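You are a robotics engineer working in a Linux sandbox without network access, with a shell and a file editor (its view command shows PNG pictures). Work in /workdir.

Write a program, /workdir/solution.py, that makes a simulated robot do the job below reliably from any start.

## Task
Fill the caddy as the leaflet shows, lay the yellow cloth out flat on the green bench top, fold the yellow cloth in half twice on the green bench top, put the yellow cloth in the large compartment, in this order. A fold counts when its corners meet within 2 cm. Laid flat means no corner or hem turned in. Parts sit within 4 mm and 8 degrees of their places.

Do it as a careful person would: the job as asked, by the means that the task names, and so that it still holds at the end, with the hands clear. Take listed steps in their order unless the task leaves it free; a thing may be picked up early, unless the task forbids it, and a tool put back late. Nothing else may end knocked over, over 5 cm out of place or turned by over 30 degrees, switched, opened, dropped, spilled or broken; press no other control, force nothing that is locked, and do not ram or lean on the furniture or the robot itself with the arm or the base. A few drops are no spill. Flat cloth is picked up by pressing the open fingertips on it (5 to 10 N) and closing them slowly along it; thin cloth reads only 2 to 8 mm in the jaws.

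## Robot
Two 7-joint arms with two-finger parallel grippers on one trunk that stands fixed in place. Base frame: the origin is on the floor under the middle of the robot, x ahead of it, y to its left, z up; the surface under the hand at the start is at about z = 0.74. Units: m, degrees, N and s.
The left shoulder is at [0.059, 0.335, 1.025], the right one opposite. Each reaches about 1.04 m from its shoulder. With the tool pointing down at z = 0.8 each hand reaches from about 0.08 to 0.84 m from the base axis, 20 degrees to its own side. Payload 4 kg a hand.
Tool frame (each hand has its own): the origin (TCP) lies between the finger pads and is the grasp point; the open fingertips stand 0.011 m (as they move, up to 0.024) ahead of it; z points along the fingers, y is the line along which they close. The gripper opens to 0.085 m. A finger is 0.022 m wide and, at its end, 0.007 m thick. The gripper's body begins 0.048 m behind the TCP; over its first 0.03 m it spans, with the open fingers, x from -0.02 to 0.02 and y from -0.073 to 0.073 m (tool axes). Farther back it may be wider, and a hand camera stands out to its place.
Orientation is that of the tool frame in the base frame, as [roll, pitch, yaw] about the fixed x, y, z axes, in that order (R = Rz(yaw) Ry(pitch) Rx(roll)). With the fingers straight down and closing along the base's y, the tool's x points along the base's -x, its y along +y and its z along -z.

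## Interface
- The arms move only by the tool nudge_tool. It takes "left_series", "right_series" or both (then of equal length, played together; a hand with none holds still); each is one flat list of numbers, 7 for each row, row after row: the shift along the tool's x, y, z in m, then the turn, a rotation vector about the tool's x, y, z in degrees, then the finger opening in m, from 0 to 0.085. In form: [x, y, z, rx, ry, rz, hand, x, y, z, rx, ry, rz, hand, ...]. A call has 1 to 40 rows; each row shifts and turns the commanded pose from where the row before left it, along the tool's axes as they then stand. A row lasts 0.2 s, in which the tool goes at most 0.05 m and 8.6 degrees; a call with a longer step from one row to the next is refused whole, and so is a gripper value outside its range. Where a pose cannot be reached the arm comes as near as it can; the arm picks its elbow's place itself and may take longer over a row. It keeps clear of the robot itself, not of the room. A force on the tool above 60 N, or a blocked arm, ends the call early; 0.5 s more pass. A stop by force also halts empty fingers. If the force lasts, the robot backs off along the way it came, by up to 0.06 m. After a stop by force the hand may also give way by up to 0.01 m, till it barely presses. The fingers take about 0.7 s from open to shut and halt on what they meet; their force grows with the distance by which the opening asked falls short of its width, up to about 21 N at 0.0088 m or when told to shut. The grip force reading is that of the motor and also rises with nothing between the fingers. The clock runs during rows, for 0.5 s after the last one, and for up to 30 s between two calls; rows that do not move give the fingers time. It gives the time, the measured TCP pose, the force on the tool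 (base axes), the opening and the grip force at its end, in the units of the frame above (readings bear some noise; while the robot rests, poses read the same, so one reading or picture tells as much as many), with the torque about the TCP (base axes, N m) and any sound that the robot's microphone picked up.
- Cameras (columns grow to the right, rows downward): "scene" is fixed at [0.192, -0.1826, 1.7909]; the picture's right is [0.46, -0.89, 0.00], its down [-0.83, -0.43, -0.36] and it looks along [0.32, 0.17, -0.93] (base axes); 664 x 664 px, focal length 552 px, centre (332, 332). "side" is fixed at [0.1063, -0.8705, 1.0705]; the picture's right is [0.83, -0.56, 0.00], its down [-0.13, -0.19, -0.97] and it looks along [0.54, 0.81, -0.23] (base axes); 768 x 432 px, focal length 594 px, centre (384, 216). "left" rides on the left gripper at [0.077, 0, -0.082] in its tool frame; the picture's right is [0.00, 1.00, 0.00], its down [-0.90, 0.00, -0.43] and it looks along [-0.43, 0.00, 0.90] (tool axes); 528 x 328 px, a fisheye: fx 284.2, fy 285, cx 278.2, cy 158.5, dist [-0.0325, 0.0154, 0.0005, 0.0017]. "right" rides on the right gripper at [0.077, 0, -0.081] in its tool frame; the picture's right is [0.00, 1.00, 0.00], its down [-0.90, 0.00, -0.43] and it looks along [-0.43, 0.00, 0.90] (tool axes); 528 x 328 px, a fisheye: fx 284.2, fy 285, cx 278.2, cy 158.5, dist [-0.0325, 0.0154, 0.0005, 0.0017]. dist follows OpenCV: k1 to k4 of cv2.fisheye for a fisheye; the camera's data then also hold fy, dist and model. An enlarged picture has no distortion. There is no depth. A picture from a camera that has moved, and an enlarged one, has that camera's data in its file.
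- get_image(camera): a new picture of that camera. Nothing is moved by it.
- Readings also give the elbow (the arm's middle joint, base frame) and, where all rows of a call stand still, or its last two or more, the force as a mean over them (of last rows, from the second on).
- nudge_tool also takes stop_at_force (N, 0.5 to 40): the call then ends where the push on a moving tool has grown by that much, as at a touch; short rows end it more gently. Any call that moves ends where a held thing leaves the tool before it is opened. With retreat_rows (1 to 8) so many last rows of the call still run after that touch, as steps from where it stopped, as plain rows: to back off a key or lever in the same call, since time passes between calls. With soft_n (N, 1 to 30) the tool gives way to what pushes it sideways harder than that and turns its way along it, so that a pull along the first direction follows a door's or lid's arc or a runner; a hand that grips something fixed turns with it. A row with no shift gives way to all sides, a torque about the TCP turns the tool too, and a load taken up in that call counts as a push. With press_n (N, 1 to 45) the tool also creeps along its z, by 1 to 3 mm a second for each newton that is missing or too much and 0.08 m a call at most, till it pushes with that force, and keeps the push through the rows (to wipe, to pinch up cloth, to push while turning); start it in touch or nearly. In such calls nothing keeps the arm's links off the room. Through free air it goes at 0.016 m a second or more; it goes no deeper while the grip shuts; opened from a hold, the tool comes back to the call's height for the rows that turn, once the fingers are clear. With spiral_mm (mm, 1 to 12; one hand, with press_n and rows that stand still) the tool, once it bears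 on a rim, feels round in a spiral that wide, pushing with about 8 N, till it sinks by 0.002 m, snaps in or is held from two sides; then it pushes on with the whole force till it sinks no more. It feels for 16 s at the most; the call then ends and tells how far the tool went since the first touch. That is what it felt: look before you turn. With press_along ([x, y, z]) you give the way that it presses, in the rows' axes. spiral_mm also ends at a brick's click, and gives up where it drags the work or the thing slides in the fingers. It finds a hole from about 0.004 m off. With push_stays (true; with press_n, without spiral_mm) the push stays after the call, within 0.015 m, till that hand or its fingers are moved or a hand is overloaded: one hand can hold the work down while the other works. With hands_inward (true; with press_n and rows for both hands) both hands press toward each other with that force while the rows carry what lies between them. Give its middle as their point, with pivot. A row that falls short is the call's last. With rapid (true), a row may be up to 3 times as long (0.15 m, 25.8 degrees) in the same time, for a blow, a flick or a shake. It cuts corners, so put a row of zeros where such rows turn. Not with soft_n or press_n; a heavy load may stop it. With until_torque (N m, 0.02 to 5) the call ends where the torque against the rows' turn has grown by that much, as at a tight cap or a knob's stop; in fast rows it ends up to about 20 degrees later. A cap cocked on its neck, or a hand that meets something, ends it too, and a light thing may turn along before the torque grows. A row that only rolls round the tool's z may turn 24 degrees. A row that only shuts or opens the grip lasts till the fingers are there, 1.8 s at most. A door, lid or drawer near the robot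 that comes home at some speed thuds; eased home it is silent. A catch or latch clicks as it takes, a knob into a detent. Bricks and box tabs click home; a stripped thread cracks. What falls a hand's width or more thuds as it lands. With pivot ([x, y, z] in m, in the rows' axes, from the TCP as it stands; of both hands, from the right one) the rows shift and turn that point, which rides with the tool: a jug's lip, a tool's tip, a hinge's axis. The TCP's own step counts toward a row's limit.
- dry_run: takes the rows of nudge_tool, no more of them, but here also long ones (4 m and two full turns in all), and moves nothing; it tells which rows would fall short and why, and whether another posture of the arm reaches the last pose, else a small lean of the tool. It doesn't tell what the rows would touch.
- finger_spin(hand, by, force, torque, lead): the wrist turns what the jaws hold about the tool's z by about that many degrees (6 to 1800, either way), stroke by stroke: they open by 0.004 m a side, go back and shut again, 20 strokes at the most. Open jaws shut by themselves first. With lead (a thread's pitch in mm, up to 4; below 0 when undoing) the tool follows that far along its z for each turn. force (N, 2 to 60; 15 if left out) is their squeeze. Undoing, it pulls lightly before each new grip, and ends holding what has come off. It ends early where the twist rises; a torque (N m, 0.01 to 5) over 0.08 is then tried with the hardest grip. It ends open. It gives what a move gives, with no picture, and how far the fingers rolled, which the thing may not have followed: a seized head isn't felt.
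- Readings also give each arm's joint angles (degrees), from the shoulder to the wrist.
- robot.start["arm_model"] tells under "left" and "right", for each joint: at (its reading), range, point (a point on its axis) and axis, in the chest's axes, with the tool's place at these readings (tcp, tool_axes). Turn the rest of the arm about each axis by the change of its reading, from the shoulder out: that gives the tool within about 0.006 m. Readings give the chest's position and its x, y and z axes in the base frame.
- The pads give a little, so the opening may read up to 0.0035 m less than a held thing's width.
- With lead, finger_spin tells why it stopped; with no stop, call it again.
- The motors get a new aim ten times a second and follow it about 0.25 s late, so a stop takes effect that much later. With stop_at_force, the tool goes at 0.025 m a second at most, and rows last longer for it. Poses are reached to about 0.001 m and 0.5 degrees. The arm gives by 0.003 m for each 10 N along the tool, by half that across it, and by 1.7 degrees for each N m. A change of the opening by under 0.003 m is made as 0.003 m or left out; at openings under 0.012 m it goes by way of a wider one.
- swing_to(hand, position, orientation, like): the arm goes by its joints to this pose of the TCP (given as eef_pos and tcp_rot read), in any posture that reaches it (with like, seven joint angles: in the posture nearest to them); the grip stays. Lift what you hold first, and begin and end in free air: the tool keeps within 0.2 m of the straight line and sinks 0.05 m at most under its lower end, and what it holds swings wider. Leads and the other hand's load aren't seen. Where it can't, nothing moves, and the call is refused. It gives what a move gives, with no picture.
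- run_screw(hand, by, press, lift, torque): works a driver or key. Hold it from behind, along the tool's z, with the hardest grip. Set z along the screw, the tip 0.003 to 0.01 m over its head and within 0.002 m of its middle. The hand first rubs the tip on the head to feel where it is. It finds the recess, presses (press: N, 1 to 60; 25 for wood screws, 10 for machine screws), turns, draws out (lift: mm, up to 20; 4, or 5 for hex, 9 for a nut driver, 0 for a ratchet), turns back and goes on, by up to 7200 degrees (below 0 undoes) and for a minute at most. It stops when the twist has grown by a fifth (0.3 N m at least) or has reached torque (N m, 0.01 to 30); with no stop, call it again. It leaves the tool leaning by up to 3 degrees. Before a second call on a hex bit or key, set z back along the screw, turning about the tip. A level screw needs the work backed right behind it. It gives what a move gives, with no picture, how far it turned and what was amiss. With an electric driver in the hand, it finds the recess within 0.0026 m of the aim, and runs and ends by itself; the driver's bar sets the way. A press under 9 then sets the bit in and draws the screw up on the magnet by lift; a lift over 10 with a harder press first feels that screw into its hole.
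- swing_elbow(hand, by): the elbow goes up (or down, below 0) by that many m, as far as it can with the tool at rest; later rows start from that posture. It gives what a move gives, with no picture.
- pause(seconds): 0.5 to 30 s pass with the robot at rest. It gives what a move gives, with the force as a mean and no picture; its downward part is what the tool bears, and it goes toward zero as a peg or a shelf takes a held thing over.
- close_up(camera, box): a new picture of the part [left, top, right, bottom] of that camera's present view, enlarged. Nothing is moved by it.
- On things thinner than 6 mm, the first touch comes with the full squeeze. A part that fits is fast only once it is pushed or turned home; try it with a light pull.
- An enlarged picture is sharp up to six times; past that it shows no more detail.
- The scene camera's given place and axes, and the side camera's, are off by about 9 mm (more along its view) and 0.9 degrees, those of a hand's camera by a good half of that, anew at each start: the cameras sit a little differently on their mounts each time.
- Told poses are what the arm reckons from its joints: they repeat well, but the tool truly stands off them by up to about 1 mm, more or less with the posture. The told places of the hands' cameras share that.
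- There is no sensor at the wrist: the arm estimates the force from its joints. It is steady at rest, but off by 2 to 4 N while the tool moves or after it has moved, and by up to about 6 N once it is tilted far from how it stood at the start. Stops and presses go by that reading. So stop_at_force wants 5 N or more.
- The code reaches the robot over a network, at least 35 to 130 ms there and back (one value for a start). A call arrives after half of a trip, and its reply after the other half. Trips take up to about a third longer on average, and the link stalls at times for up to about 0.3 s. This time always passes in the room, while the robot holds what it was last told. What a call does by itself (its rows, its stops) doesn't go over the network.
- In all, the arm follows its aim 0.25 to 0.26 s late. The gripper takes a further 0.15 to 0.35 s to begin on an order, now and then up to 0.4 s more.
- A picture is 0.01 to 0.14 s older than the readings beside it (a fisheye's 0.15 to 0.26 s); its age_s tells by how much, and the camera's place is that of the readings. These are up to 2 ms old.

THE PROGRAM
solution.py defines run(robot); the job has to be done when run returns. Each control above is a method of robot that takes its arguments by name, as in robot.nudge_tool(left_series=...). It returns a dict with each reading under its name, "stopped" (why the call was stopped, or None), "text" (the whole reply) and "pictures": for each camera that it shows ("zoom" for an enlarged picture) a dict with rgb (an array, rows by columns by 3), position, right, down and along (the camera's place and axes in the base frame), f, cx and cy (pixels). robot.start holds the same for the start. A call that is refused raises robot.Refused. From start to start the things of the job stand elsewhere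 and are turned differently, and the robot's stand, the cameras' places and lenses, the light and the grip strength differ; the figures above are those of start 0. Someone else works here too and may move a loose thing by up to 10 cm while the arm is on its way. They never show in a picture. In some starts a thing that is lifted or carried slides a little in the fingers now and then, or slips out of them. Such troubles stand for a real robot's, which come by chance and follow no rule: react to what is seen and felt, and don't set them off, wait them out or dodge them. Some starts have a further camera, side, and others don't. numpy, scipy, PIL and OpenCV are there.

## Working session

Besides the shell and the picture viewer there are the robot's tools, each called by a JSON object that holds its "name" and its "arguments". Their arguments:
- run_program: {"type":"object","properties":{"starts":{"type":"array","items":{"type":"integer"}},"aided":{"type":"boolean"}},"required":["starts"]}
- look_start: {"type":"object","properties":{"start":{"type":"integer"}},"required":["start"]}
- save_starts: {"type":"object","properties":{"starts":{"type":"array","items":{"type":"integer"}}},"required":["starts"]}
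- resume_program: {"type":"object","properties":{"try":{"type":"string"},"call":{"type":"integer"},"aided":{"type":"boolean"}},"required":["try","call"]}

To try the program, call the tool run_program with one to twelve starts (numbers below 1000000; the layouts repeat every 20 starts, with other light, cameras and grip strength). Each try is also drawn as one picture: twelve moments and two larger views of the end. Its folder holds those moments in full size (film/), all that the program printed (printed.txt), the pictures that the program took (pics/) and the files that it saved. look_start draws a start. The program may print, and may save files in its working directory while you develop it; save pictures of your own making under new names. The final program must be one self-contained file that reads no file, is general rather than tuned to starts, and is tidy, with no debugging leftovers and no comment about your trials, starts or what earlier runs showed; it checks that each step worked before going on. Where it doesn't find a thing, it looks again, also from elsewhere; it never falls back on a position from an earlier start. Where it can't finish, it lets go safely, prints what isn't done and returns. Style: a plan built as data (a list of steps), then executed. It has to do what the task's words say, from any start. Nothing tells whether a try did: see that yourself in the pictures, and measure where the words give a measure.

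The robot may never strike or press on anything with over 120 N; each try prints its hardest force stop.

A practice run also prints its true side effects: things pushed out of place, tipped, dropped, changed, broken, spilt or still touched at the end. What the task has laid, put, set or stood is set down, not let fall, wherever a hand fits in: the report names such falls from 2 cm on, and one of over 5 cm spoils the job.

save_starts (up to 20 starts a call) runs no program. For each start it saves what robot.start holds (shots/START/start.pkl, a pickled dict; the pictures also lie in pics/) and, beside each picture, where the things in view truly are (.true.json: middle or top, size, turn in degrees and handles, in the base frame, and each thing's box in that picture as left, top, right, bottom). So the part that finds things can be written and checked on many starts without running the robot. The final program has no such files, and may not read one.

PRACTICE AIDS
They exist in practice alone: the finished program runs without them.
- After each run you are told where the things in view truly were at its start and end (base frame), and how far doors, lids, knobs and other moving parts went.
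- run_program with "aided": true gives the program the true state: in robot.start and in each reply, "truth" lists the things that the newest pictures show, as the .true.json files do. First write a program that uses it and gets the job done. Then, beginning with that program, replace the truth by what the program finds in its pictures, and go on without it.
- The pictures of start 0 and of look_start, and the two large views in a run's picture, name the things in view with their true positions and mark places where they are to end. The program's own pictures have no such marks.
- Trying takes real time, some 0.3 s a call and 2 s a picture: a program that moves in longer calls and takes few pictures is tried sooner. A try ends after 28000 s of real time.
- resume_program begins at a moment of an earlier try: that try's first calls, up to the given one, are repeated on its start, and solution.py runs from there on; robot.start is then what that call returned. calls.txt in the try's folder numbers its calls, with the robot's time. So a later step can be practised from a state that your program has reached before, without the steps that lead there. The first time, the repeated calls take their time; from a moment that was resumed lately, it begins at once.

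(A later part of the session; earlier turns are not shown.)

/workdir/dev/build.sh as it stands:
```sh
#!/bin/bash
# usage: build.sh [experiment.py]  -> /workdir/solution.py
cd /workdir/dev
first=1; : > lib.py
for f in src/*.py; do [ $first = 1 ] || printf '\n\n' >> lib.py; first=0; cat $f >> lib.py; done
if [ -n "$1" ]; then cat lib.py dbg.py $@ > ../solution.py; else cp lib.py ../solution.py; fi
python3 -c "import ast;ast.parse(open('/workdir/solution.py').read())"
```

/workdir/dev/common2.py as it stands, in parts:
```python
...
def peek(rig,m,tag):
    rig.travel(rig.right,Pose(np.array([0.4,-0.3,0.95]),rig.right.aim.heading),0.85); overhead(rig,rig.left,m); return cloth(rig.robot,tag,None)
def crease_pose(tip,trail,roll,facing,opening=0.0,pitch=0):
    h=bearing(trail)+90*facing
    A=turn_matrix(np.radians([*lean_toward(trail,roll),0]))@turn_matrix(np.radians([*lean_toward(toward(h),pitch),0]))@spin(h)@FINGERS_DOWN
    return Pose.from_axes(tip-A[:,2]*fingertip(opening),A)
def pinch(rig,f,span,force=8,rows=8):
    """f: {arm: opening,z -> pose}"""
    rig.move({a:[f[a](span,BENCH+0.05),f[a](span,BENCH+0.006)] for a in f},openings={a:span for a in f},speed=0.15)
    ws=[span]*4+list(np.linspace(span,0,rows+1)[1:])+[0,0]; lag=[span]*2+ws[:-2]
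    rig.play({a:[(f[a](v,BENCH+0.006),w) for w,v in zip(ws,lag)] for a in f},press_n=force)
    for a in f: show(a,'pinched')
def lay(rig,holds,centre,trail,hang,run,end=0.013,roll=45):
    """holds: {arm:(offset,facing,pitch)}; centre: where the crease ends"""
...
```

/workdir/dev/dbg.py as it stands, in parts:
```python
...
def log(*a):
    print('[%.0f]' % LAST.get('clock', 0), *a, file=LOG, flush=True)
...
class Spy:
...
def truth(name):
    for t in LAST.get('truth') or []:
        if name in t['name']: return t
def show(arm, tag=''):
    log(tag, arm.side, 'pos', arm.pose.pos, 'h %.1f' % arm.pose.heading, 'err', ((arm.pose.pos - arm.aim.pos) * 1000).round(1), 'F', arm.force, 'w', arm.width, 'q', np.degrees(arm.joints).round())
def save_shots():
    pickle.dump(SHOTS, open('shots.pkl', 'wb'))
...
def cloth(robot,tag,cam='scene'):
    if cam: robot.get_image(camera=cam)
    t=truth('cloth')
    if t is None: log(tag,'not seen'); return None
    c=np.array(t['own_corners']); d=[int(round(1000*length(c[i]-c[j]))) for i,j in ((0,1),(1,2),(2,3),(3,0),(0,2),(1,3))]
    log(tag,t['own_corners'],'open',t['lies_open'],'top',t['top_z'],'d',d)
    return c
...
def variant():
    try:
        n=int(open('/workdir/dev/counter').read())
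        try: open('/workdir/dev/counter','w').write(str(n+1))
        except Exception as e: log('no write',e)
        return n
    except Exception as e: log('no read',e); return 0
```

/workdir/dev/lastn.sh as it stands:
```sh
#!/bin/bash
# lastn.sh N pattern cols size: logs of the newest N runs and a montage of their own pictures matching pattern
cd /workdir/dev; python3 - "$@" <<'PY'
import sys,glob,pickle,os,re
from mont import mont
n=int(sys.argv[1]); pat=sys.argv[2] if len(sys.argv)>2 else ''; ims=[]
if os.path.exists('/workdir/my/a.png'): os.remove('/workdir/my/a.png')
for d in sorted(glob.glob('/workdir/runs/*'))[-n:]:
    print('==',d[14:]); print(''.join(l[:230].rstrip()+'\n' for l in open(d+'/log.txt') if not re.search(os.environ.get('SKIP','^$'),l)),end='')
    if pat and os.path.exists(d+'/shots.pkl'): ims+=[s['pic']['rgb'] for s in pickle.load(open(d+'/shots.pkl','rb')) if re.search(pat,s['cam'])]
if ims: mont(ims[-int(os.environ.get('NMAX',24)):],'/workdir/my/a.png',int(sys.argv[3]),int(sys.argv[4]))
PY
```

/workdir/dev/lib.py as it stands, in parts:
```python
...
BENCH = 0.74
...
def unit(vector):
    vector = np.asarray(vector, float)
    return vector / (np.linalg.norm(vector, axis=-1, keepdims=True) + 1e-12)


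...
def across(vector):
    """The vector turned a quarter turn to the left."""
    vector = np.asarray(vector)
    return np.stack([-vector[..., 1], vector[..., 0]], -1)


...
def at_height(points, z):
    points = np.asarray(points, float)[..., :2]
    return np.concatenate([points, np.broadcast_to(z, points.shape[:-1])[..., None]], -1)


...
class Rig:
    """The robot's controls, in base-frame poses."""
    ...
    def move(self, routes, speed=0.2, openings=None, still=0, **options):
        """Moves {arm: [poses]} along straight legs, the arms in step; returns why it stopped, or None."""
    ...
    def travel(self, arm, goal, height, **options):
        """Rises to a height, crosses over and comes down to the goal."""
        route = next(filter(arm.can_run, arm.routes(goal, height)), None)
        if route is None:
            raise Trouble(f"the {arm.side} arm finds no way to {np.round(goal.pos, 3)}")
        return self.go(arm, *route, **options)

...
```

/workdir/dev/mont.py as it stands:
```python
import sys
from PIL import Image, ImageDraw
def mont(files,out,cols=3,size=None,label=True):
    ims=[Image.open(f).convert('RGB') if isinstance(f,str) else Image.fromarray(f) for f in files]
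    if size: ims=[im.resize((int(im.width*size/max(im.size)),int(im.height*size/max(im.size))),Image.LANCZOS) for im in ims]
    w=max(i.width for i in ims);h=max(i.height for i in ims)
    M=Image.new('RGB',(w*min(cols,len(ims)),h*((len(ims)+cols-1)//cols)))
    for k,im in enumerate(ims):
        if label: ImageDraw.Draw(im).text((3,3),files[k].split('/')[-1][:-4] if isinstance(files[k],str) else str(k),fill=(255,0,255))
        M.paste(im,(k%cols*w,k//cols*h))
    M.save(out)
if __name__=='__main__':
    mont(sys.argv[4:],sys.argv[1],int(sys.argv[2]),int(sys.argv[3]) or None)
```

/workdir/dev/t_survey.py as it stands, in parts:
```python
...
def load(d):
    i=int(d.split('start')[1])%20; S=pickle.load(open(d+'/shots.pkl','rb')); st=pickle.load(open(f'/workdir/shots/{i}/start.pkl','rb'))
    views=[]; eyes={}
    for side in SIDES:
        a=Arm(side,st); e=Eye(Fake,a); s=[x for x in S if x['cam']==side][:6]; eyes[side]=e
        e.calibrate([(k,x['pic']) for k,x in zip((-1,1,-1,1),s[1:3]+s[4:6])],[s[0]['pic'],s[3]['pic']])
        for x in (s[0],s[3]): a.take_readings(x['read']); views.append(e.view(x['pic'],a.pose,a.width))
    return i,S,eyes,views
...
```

View /workdir/my/a.png

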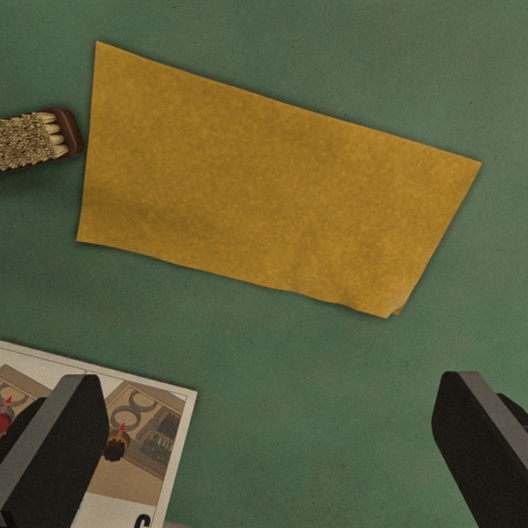

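```bash
cd /workdir/dev; cat > e12.py <<'E'
def run(robot):
  robot=Spy(robot); rig=Rig(robot); L,R=rig.left,rig.right; k=variant(); log('variant',k)
  try:
    c=cloth(robot,'start'); t=truth('cloth'); q=np.array(t['corners'])[:,:2]; m=q.mean(0); v=unit(q[0]-q[1]+q[3]-q[2]); u=-across(v)
    span=(0.07,0.08,0.05)[k]
    holds={L:(u*0.0,-1,0)}
    f={a:(lambda w,z,a=a:crease_pose(at_height(m+holds[a][0],z),v,0,holds[a][1],w,0)) for a in holds}
    for a in holds: rig.travel(a,f[a](0.06,0.85),0.88)
    pinch(rig,f,span,rows=10,force=(8,10,8)[k]); cloth(robot,'pinched','side'); robot.get_image(camera='left')
    rig.move({a:[f[a](0,BENCH+0.16)] for a in holds},speed=0.1,still=2); cloth(robot,'up','side'); show(L); robot.get_image(camera='left')
    for tag in lay(rig,holds,m+v*0.02,v,0.135,0.17,roll=38,end=0.016):
        if tag=='down': cloth(robot,tag,'side')
    peek(rig,m+v*0.09,'end'); return
  except Trouble as e: log(e)
  finally: save_shots()
E
./build.sh common2.py e12.py; echo 0 > counter
```

```text
(no output)
```

{"name": "resume_program", "arguments": {"try": "042_start0", "call": 128, "aided": true}}

```text
start 0: the program ran to its end; ended at 313 s after 18 calls; force stops 0; side effects: caddy brush black on the floor; caddy dauber on the floor; caddy tin on the floor; picture: runs/045_start0/film.png
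truly, at the start (base frame, m): wooden caddy middle [0.602, -0.34, 0.755], turned 97.0 degrees; divider middle [0.385, 0.171, 0.758], turned -89.0 degrees; cream shoe brush middle [0.63, -0.097, 0.759], turned 122.0 degrees; black shoe brush middle [0.472, 0.231, 0.759], turned -76.0 degrees; round dauber middle [0.569, 0.365, 0.758], turned 64.0 degrees; red wax tin middle [0.533, 0.113, 0.752], turned -120.0 degrees; yellow cloth middle [0.663, 0.229, 0.763], its own corners [[0.652, 0.242, 0.741], [0.665, 0.139, 0.741], [0.658, 0.328, 0.757], [0.635, 0.34, 0.741]], 21% lying open; green bench top top [0.68, -0.1, 0.74], turned -90.0 degrees; large compartment top [0.544, -0.348, 0.746], turned 97.0 degrees
truly, at the end (base frame, m): wooden caddy middle [0.602, -0.34, 0.755], turned 97.0 degrees; divider middle [0.375, 0.355, 0.744], turned -98.0 degrees; cream shoe brush middle [0.631, -0.097, 0.759], turned 121.0 degrees; round dauber middle [0.271, 0.933, 0.017], turned 158.0 degrees; red wax tin middle [0.287, 0.566, 0.012], turned -48.0 degrees; yellow cloth middle [0.597, 0.179, 0.744], its own corners [[0.659, 0.254, 0.752], [0.656, 0.245, 0.748], [0.667, 0.248, 0.741], [0.656, 0.255, 0.75]], 26% lying open; green bench top top [0.68, -0.1, 0.74], turned -90.0 degrees; large compartment top [0.544, -0.348, 0.746], turned 97.0 degrees
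```

```bash
cd /workdir/dev; ./lastn.sh 1 . 4 440
```

```text
== 045_start0
[281] variant 0
[281] start [[0.664, 0.26, 0.741], [0.664, 0.248, 0.742], [0.685, -0.032, 0.752], [0.685, -0.031, 0.741]] open 0.51 top 0.757 d [12, 281, 11, 292, 293, 280]
[293] pinched left pos [0.603  0.1098 0.7662] h 4.2 err [0. 0. 0.] F [-0.2  0.5  8.6] w 0.004 q [  3.  61. -40.  74.  42.  60. 126.]
[293] pinched [[0.662, 0.232, 0.741], [0.663, 0.22, 0.742], [0.683, -0.001, 0.752], [0.682, -0.001, 0.741]] open 0.41 top 0.772 d [12, 222, 11, 234, 234, 222]
[296] up [[0.666, 0.121, 0.774], [0.663, 0.121, 0.788], [0.676, 0.099, 0.776], [0.665, 0.119, 0.775]] open 0.06 top 0.923 d [14, 28, 23, 2, 24, 13]
[296]  left pos [0.6008 0.1115 0.919 ] h 4.2 err [-0.7  1.5 -4.6] F [-0.14  1.57 -0.7 ] w 0.004 q [  2.  51. -46.  65.  34.  77. 132.]
[303] down [[0.659, 0.254, 0.752], [0.656, 0.244, 0.748], [0.667, 0.248, 0.741], [0.656, 0.255, 0.75]] open 0.25 top 0.773 d [11, 14, 16, 4, 15, 11]
[313] end [[0.659, 0.254, 0.752], [0.656, 0.245, 0.748], [0.667, 0.248, 0.741], [0.656, 0.255, 0.75]] open 0.26 top 0.761 d [10, 13, 16, 4, 15, 10]
```

View /workdir/my/a.png

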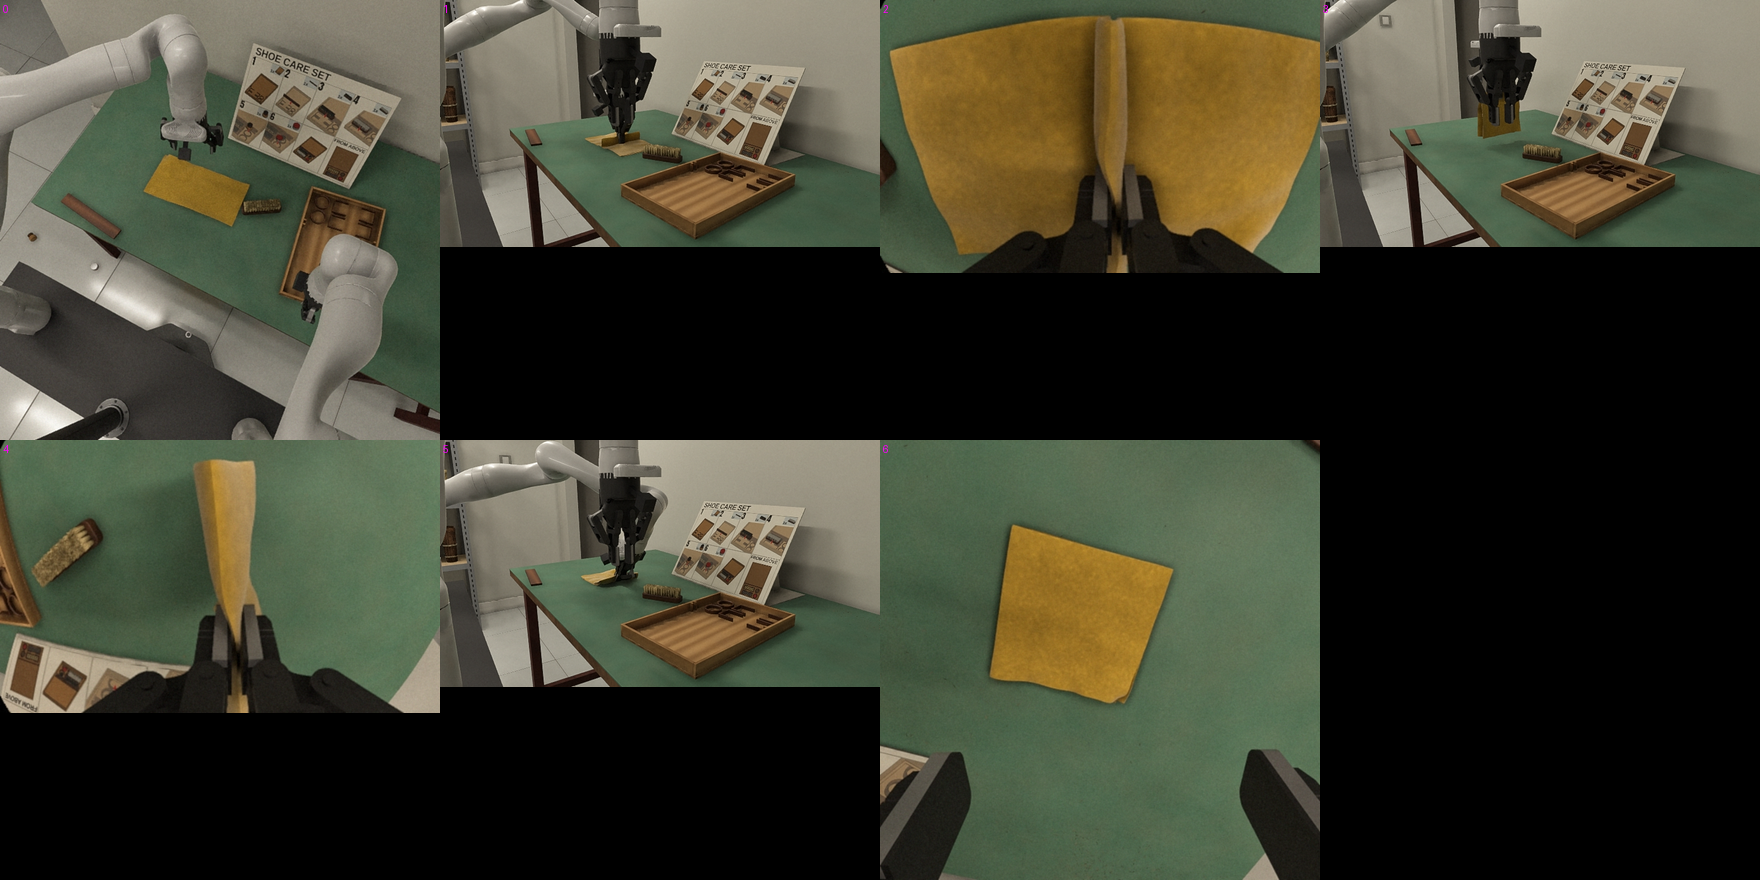

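```bash
cd /workdir/dev
cat e9.py; cat t_survey.py util.py; python3 - <<'E'
import json,glob,numpy as np
for k in range(20):
    T={}
    for f in glob.glob(f'/workdir/shots/{k}/pics/*.true.json'):
        d=json.load(open(f)); d=d if isinstance(d,list) else d.get('things',d)
        for t in d: T[t['name']]=t
    b,c,l,y=T['green bench top'],T['wooden caddy'],T.get('shoe care set leaflet'),T['yellow cloth']
    print(k,b['top'][:2],b['yaw'],'caddy',c['centre'][:2],c['yaw'],'leaf',l and l['centre'][:2],'cloth',y['centre'][:2],y['lies_open'])
E
```

```text
def crease_pose(tip,trail,roll,facing,opening=0.0,pitch=0):
    h=bearing(trail)+90*facing
    A=turn_matrix(np.radians([*lean_toward(trail,roll),0]))@turn_matrix(np.radians([*lean_toward(toward(h),pitch),0]))@spin(h)@FINGERS_DOWN
    return Pose.from_axes(tip-A[:,2]*fingertip(opening),A)
def pinch(rig,f,span,force=8,rows=8):
    """f: {arm: opening,z -> pose}"""
    rig.move({a:[f[a](span,BENCH+0.05),f[a](span,BENCH+0.006)] for a in f},openings={a:span for a in f},speed=0.15)
    ws=[span]*4+list(np.linspace(span,0,rows+1)[1:])+[0,0]; lag=[span]*2+ws[:-2]
    rig.play({a:[(f[a](v,BENCH+0.006),w) for w,v in zip(ws,lag)] for a in f},press_n=force)
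    for a in f: show(a,'pinched')
def lay(rig,holds,centre,trail,hang,run,end=0.013,roll=45):
    """holds: {arm:(offset,facing,pitch)}; centre: where the crease ends"""
    def P(a,s,z,r,w=0.0):
        off,facing,pitch=holds[a]
        return crease_pose(at_height(centre+off+trail*s,BENCH+z),trail,r,facing,w,pitch)
    rig.move({a:[P(a,run,hang+0.02,25)] for a in holds},speed=0.12,still=2)
    yield 'hang'
    rig.move({a:[P(a,run*0.45,hang*0.55,35)] for a in holds},speed=0.1)
    yield 'mid'
    rig.move({a:[P(a,0,end,roll)] for a in holds},speed=0.08,still=1)
    yield 'down'
    ws=[0.008,0.016,0.024,0.024,0.024]; lag=[0,0]+ws[:-2]
    rig.play({a:[(P(a,0,end+v*0.35,roll,v),w) for w,v in zip(ws,lag)] for a in holds})
    rig.move({a:[P(a,-0.035,0.045,roll,0.024),P(a,-0.04,0.12,0,0.024)] for a in holds},speed=0.08)
    yield 'off'
def run(robot):
  robot=Spy(robot); rig=Rig(robot); L,R=rig.left,rig.right
  try:
    log(variant()); c=cloth(robot,'start')[:,:2]; m=c.mean(0)
    es=[unit(c[1]-c[0]+c[2]-c[3]),unit(c[3]-c[0]+c[2]-c[1])]; v=max(es,key=lambda e:abs(e[1])); v=v*np.sign(v[1]); u=-across(v)
    log(m,u,v)
    holds={L:(v*0.11,-1,0),R:(-v*0.11,1,0)}
    f={a:(lambda w,z,a=a:crease_pose(at_height(m+holds[a][0],z),u,0,holds[a][1],w,0)) for a in holds}
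    for a in holds: rig.travel(a,f[a](0.06,0.85),0.88)
    pinch(rig,f,0.06); cloth(robot,'pinched','side')
    rig.move({a:[f[a](0,BENCH+0.15)] for a in holds},speed=0.1,still=2); cloth(robot,'up','side')
    holds={L:(v*0.114,-1,0),R:(-v*0.114,1,0)}
    rig.move({a:[f[a](0,BENCH+0.15)] for a in holds},speed=0.1,still=3); cloth(robot,'taut','side'); show(L); show(R)
    for tag in lay(rig,holds,m+u*0.0,u,0.125,0.17,roll=38): cloth(robot,tag,'side')
    rig.go(R,Pose(np.array([0.4,-0.3,0.95]),R.aim.heading)); overhead(rig,L,m); cloth(robot,'end',None)
  except Trouble as e: log(e)
  finally: save_shots()
from util import *
class Fake: robot=None
def load(d):
    i=int(d.split('start')[1])%20; S=pickle.load(open(d+'/shots.pkl','rb')); st=pickle.load(open(f'/workdir/shots/{i}/start.pkl','rb'))
    views=[]; eyes={}
    for side in SIDES:
        a=Arm(side,st); e=Eye(Fake,a); s=[x for x in S if x['cam']==side][:6]; eyes[side]=e
        e.calibrate([(k,x['pic']) for k,x in zip((-1,1,-1,1),s[1:3]+s[4:6])],[s[0]['pic'],s[3]['pic']])
        for x in (s[0],s[3]): a.take_readings(x['read']); views.append(e.view(x['pic'],a.pose,a.width))
    return i,S,eyes,views
def rgb(c): return (np.clip(c.tint*[80,110,90],0,255)*c.seen[...,None]).astype(np.uint8).transpose(1,0,2)[::-1,::-1].copy()
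if __name__=='__main__':
  ims=[]
  for d in sorted(glob.glob('/workdir/runs/035*')):
    i,S,eyes,views=load(d); print(i,[(e.mount*[1e3,1e3,1e3,57,57,57]).round(1) for e in eyes.values()])
    pickle.dump((i,views),open(f'/tmp/sv{i}.pkl','wb'))
    ims.append(rgb(Chart(views,BENCH,[0.62,0],np.array([0.5,0.85]),0.002)))
  v=views[0]; im=v.rgb.copy(); im[v.clear==0,2]=150; ims.append(im)
  mont(ims,'/workdir/my/a.png',2,800)
from lib import *
import json,glob,pickle,os
from PIL import Image
from mont import mont
np.set_printoptions(precision=4,suppress=True,linewidth=220)
def loadpic(f):
    p=json.load(open(f[:-4]+'.json')); p['rgb']=np.array(Image.open(f).convert('RGB')); p['file']=f; return p
def runpics(d,pat='*'): return [loadpic(f) for f in sorted(glob.glob(f'/workdir/runs/{d}/pics/{pat}.png'),key=lambda f:int(os.path.basename(f).split('_')[0]))]
def start_truth(i):
    T={}
    for f in glob.glob(f'/workdir/shots/{i}/pics/*.true.json'):
        for t in json.load(open(f))['things']: T[t['name']]=t
    return T
def dots(im,uv,col=(0,255,255),k=1):
    for u in uv:
        if np.all(np.abs(u)<5000): cv2.circle(im,(int(round(((u[0]+.5)*k-.5)*16)),int(round(((u[1]+.5)*k-.5)*16))),16,col,-1,cv2.LINE_AA,4)
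if os.path.exists('/workdir/my/a.png'): os.remove('/workdir/my/a.png')
0 [0.68, -0.1] -90.0 caddy [0.602, -0.34] 97.0 leaf None cloth [0.663, 0.229] 0.21
1 [0.63, 0.0] -90.0 caddy [0.545, -0.225] -17.0 leaf [0.824, 0.038] cloth [0.608, 0.293] 0.18
2 [0.53, 0.0] -90.0 caddy [0.426, -0.245] 64.0 leaf [0.753, -0.013] cloth [0.497, 0.269] 0.22
3 [0.63, 0.0] -90.0 caddy [0.516, -0.3] 158.0 leaf None cloth [0.606, 0.237] 0.22
4 [0.63, 0.0] -90.0 caddy [0.527, -0.278] -108.0 leaf [0.85, -0.01] cloth [0.638, 0.288] 0.24
5 [0.53, -0.15] -90.0 caddy [0.418, -0.523] -146.0 leaf [0.748, -0.258] cloth [0.506, 0.152] 0.28
6 [0.68, -0.1] -90.0 caddy [0.641, -0.393] -4.0 leaf [0.885, -0.139] cloth [0.674, 0.166] 0.19
7 [0.68, 0.05] -90.0 caddy [0.634, -0.155] 9.0 leaf None cloth [0.661, 0.291] 0.19
8 [0.53, 0.0] -90.0 caddy [0.454, -0.221] -34.0 leaf [0.759, 0.0] cloth [0.538, 0.288] 0.24
9 [0.63, 0.0] -90.0 caddy [0.527, -0.234] 147.0 leaf [0.86, 0.053] cloth [0.638, 0.288] 0.24
10 [0.68, 0.05] -90.0 caddy [0.669, -0.366] 106.0 leaf [0.86, 0.042] cloth [0.633, 0.39] 0.23
11 [0.53, -0.1] -90.0 caddy [0.471, -0.528] 65.0 leaf [0.723, -0.061] cloth [0.55, 0.234] 0.19
12 [0.73, 0.05] -90.0 caddy [0.668, -0.271] 169.0 leaf None cloth [0.738, 0.338] 0.24
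13 [0.63, -0.05] -90.0 caddy [0.586, -0.263] -7.0 leaf None cloth [0.638, 0.238] 0.24
14 [0.68, 0.0] -90.0 caddy [0.56, -0.269] -118.0 leaf None cloth [0.746, 0.345] 0.26
15 [0.73, -0.1] -90.0 caddy [0.634, -0.446] -85.0 leaf None cloth [0.699, 0.174] 0.21
16 [0.63, 0.0] -90.0 caddy [0.564, -0.247] 14.0 leaf None cloth [0.638, 0.288] 0.24
17 [0.63, 0.0] -90.0 caddy [0.475, -0.3] -160.0 leaf [0.833, 0.082] cloth [0.638, 0.288] 0.24
18 [0.58, -0.1] -90.0 caddy [0.476, -0.41] 122.0 leaf [0.816, -0.102] cloth [0.607, 0.239] 0.18
19 [0.63, -0.05] -90.0 caddy [0.541, -0.388] -34.0 leaf [0.858, 0.011] cloth [0.652, 0.306] 0.18
```

```bash
cd /workdir/dev; ls ../runs | tail -22 | tr '\n' ' '; for r in 039 040 041; do echo == $r; sed -n '/^def run/,$p' ../runs/${r}_start0/solution.py | cut -c1-220 | head -40; done | head -90; grep -l "lift" e*.py; sed -n 1,200p e6.py | cut -c1-220 | tail -50
```

```text
037_start12 037_start13 037_start14 037_start15 037_start2 037_start5 037_start6 037_start8 038_start10 038_start13 038_start14 038_start16 038_start17 038_start18 038_start19 039_start0 040_start0 041_start0 042_start0 043_start0 044_start0 045_start0 == 039
def run(robot):
  robot=Spy(robot); rig=Rig(robot); L,R=rig.left,rig.right
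  try:
    c=cloth(robot,'start')[:,:2]; m=c.mean(0)
    es=[unit(c[1]-c[0]+c[2]-c[3]),unit(c[3]-c[0]+c[2]-c[1])]; v=max(es,key=lambda e:abs(e[1])); v=v*np.sign(v[1]); u=-across(v)
    log(m,u,v)
    holds={L:(v*0.11,-1,0),R:(-v*0.11,1,0)}
    f={a:(lambda w,z,a=a:crease_pose(at_height(m+holds[a][0],z),u,0,holds[a][1],w,0)) for a in holds}
    for a in holds: log(a.side,f[a](0.06,0.75),a.posture(f[a](0.06,0.75)))
    for a in holds: rig.travel(a,f[a](0.06,0.85),0.88)
    pinch(rig,f,0.06); cloth(robot,'pinched','side')
    rig.move({a:[f[a](0,BENCH+0.15)] for a in holds},speed=0.1,still=2); cloth(robot,'up','side')
    for tag in lay(rig,holds,m-u*0.08,u,0.125,0.17): cloth(robot,tag,'side'); [show(a) for a in holds]
    rig.go(R,Pose(np.array([0.4,-0.3,0.95]),R.aim.heading)); overhead(rig,L,m); cloth(robot,'end',None)
  finally: save_shots()
== 040
def run(robot):
  robot=Spy(robot); rig=Rig(robot); L,R=rig.left,rig.right
  try:
    log(variant()); c=cloth(robot,'start')[:,:2]; m=c.mean(0)
    es=[unit(c[1]-c[0]+c[2]-c[3]),unit(c[3]-c[0]+c[2]-c[1])]; v=max(es,key=lambda e:abs(e[1])); v=v*np.sign(v[1]); u=-across(v)
    log(m,u,v)
    holds={L:(v*0.11,-1,0),R:(-v*0.11,1,0)}
    f={a:(lambda w,z,a=a:crease_pose(at_height(m+holds[a][0],z),u,0,holds[a][1],w,0)) for a in holds}
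    for a in holds: rig.travel(a,f[a](0.06,0.85),0.88)
    pinch(rig,f,0.06); cloth(robot,'pinched','side')
    rig.move({a:[f[a](0,BENCH+0.15)] for a in holds},speed=0.1,still=2); cloth(robot,'up','side')
    holds={L:(v*0.114,-1,0),R:(-v*0.114,1,0)}
    rig.move({a:[f[a](0,BENCH+0.15)] for a in holds},speed=0.1,still=3); cloth(robot,'taut','side'); show(L); show(R)
    for tag in lay(rig,holds,m+u*0.0,u,0.125,0.17,roll=38): cloth(robot,tag,'side')
    rig.go(R,Pose(np.array([0.4,-0.3,0.95]),R.aim.heading)); overhead(rig,L,m); cloth(robot,'end',None)
  except Trouble as e: log(e)
  finally: save_shots()
== 041
def run(robot):
  robot=Spy(robot); rig=Rig(robot); L,R=rig.left,rig.right
  try:
    c=cloth(robot,'start'); m,u,v=frame(c); far=(c[1,:2]+c[2,:2])/2; m=far-u*0.1465
    # smooth the near corners
    ins={L:unit(u-v),R:unit(u+v)}; fac={L:1,R:-1}
    f={a:(lambda w,z,a=a:diag_pose(m-ins[a]*(0.207-0.065),ins[a],w,z,fac[a],2.0)) for a in ins}
    for a in ins: rig.travel(a,f[a](0.0,0.82),0.88,opening=0.0)
    stroke(rig,f,np.linspace(0.0,0.08,11),6); cloth(robot,'stroked','side'); away(rig)
    peek(rig,m,'smoothed')
  except Trouble as e: log(e)
  finally: save_shots()
e4.py
    """hem: level unit vector toward the other hand; body: level direction of trailing; phi: cloth's angle from hanging."""
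    hem=at_height(hem,0); down=-UP*np.cos(np.radians(phi))+at_height(body,0)*np.sin(np.radians(phi))
    D=unit(hem+down); X=unit(down-hem)*flip
    n=np.cross(D,X); n=n*np.sign(-n[2]+1e-6*(-n[:2]@body))
    Z=D*np.cos(np.radians(bend))+n*np.sin(np.radians(bend))
    A=np.array([X,np.cross(Z,X),Z]).T@turn_matrix(np.radians([0,pitch,0]))
    return Pose.from_axes(tip_pos-A[:,2]*0.0236,A)
def sideshot(robot,p,r=0.05):
    v=View(SIDE[0]); u=v.project(p); k=r*v.focal[0]/length(p-v.origin)
    robot.close_up(camera='side',box=[float(x) for x in (u[0]-k,u[1]-k*0.8,u[0]+k,u[1]+k*0.4)])
SIDE=[]
def scoop(rig,qs,ds,op=0.056,f=8,rows=8):
    """qs: final (closed) poses; ds: inward directions."""
    at=lambda a,w: qs[a].shifted(at_height(-ds[a]*w/2,0))
    dz=[0,0,tip(op)-0.0236]
    rig.move({a:[at(a,op).shifted([0,0,0.03]),at(a,op).shifted(dz)] for a in qs},openings={a:op for a in qs},speed=0.2)
    ws=[op]*4+list(np.linspace(op,0,rows+1)[1:])+[0]
    lag=[op]*2+ws[:-2]
    rig.play({a:[(at(a,v).shifted(dz),w) for w,v in zip(ws+[0,0],lag+[0,0])] for a in qs},press_n=f)
    for a in qs: show(a,'scooped')
def level(arm,d,z):
    """upright pose over the present fingertip spot"""
    t=arm.aim.pos+arm.aim.axes[:,2]*0.0236
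    return Pose(at_height(t,z+0.0236),arm.aim.heading)
def unroll(rig,outs,z=0.746,zs=0.749,op=0.05,sweep=0.05):
    qs={a:level(a,outs[a],z) for a in outs}
    rig.move({a:[q] for a,q in qs.items()},speed=0.1,still=1)
    for a in outs: show(a,'down')
    ws=list(np.linspace(0.012,op,4))+[op,op]; lag=[0.002,0.002]+ws[:-2]
    rig.play({a:[(qs[a].shifted(at_height(outs[a]*v/2,tip(v)-0.0236)),w) for w,v in zip(ws,lag)] for a in outs})
    for a in outs: show(a,'open')
    yield
    rig.move({a:[a.aim.shifted([0,0,zs-z]),a.aim.shifted(at_height(outs[a]*sweep,zs-z))] for a in outs},speed=0.08)
    yield
    rig.move({a:[a.aim.shifted([0,0,0.05])] for a in outs})
def run(robot):
  robot=Spy(robot); rig=Rig(robot); L,R=rig.left,rig.right
  t0=time.time()
  try:
    T={t['name']:t for t in robot.start['truth']}
    t=T['yellow cloth']; log(t); c=np.array(t['centre'])
    q=reachable_pose(L,c,[90,60,120],(0.76,0.9))
    rig.swing(L,q.at(0.92),L.posture(q.at(0.92)))
    rig.go(L,q.at(0.80),opening=0.06)
    rig.play({L:[(q.at(0.775),0.06)]*5+[(q.at(0.775),w) for w in np.linspace(0.06,0,8)]},press_n=8); show(L)
    log(time.time()-t0)
    rig.go(L,q.at(0.9),P(L,0.55,0.2,1.1,90),still=5); cloth(robot,'up')
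    rig.go(L,P(L,0.55,0.35,1.1,90),P(L,0.55,0.2,1.1,90),still=5); cloth(robot,'up')
    log(time.time()-t0)
  finally: save_shots()
```

```bash
cd /workdir/dev; for r in 024 025 026; do echo == $r; sed -n '/^def run/,$p' ../runs/${r}_start0/solution.py | cut -c1-240 | head -34;  cut -c1-200 ../runs/${r}_start0/log.txt | tail -7; done | tail -62
```

```text
== 024
def run(robot):
  robot=Spy(robot); rig=Rig(robot); L,R=rig.left,rig.right
  L.opening=R.opening=0
  try:
    def both(x,z,lean,hs,gap=0.257): return {a:T(a,[x,0.19+a.sign*gap/2,z],h,lean_toward([1,0],lean)) for a,h in zip((L,R),hs)}
    def go(*W,**k): rig.move({a:[w[a] for w in W] for a in (L,R)},speed=0.14,**k); log(L.force,R.force,L.width,R.width)
    go(both(0.62,1.05,0,(180,-180),0.25))
    for hs in ((135,-135),(90,-90),(45,-45)):
        go(both(0.62,1.05,0,hs,0.25),still=2); 
        if hs[0]!=135: hand(robot,L,[120,30,420,328]); hand(robot,R,[120,30,420,328])
    robot.close_up(camera='side',box=[120,0,340,220]); log(truth('cloth')['own_corners'])
  finally: save_shots()
[175] [-0.1  0.6  0.1] [-0.9  3.1  0.1] 0.0016 0.0024
[177] [ 0.14 -3.45  0.3 ] [-0.82  6.01  0.19] 0.0019 0.0029
[180] [-0.38 -3.24 -0.09] [-0.02  5.7   0.01] 0.0016 0.0024
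[183] [-0.46 -0.96  0.33] [-0.41  2.5  -0.06] 0.0016 0.0024
[183] [[0.615, 0.313, 1.058], [0.606, 0.313, 0.796], [0.658, 0.047, 0.79], [0.622, 0.06, 1.056]]
== 025
def run(robot):
  robot=Spy(robot); rig=Rig(robot); L,R=rig.left,rig.right
  L.opening=R.opening=0
  try:
    def both(x,z,phi,bend,gap=0.255): 
        o={a:corner_pose(a,np.array([x,0.17+a.sign*gap/2,z]),np.array([0,-a.sign]),np.array([1.,0]),phi,bend,-1) for a in (L,R)}
        log([(round(q.heading),q.lean.round(),a.posture(q) is not None) for a,q in o.items()]); return o
    def go(*W,**k): rig.move({a:[w[a] for w in W] for a in (L,R)},speed=0.14,**k); log(L.force,R.force,L.width,R.width)
    go(both(0.70,1.04,0,0,0.245),still=2)
    robot.close_up(camera='side',box=[160,0,380,220]); log(truth('cloth')['own_corners'])
    go(both(0.76,1.02,25,5),still=2); hand(robot,L,[120,30,420,328]); hand(robot,R,[120,30,420,328])
    go(both(0.74,0.98,30,10),both(0.56,0.79,60,45),both(0.475,0.748,90,72),still=1)
    cloth(robot,'down','side')
    rig.grip({L:0.02,R:0.02},2)
    rig.move({a:[a.aim.shifted([-0.015,a.sign*0.015,0.015]),a.aim.shifted([0.0,a.sign*0.06,0.12])] for a in (L,R)})
    rig.go(R,Pose(np.array([0.45,-0.25,0.98]),-110))
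    C=cloth(robot,'laid'); overhead(rig,L,C.mean(0),0.42)
  finally: save_shots()
[188] [0.09 2.14 0.31] [-0.12 -0.28  0.23] 0.0016 0.0024
[188] [(74, array([-45., -13.]), True), (-74, array([ 45., -13.]), True)]
[188] [(53, array([-30.,  -5.]), True), (-53, array([30., -5.]), True)]
[188] [(45, array([-13., -13.]), True), (-45, array([ 13., -13.]), True)]
[193] [0.3 0.3 1.2] [0.4 2.6 1. ] 0.0016 0.0024
[193] down [[0.468, 0.296, 0.759], [0.706, 0.279, 0.741], [0.748, 0.034, 0.744], [0.474, 0.039, 0.755]] open 0.92 top 0.765 sides [257. 239. 249. 274.]
[199] laid [[0.446, 0.312, 0.749], [0.705, 0.279, 0.741], [0.748, 0.034, 0.744], [0.462, 0.036, 0.751]] open 0.97 top 0.758 sides [276. 261. 249. 286.]
== 026
def run(robot):
  robot=Spy(robot); rig=Rig(robot); L,R=rig.left,rig.right
  L.opening=R.opening=0
  try:
    for sh in ([-0.02,-0.035,0],[-0.015,-0.035,0]):
        rig.move({a:[a.aim.shifted(sh)] for a in (L,R)},speed=0.1,still=1); cloth(robot,'dragged','side')
    rig.grip({L:0.02,R:0.02},2)
    rig.move({a:[a.aim.shifted([-0.005,a.sign*0.02,0.015]),a.aim.shifted([0.0,a.sign*0.06,0.12])] for a in (L,R)})
    rig.go(R,Pose(np.array([0.45,-0.25,0.98]),-110))
    C=cloth(robot,'laid'); overhead(rig,L,C.mean(0),0.42)
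  finally: save_shots()
[195] dragged [[0.448, 0.261, 0.758], [0.709, 0.295, 0.741], [0.729, 0.004, 0.744], [0.454, 0.004, 0.755]] open 0.93 top 0.765 sides [257. 264. 292. 275.]
[196] dragged [[0.433, 0.226, 0.758], [0.693, 0.261, 0.741], [0.714, -0.031, 0.744], [0.438, -0.031, 0.755]] open 0.93 top 0.765 sides [257. 263. 293. 276.]
[206] laid [[0.413, 0.236, 0.751], [0.693, 0.261, 0.741], [0.714, -0.031, 0.744], [0.43, -0.036, 0.75]] open 0.97 top 0.757 sides [273. 281. 293. 284.]
```

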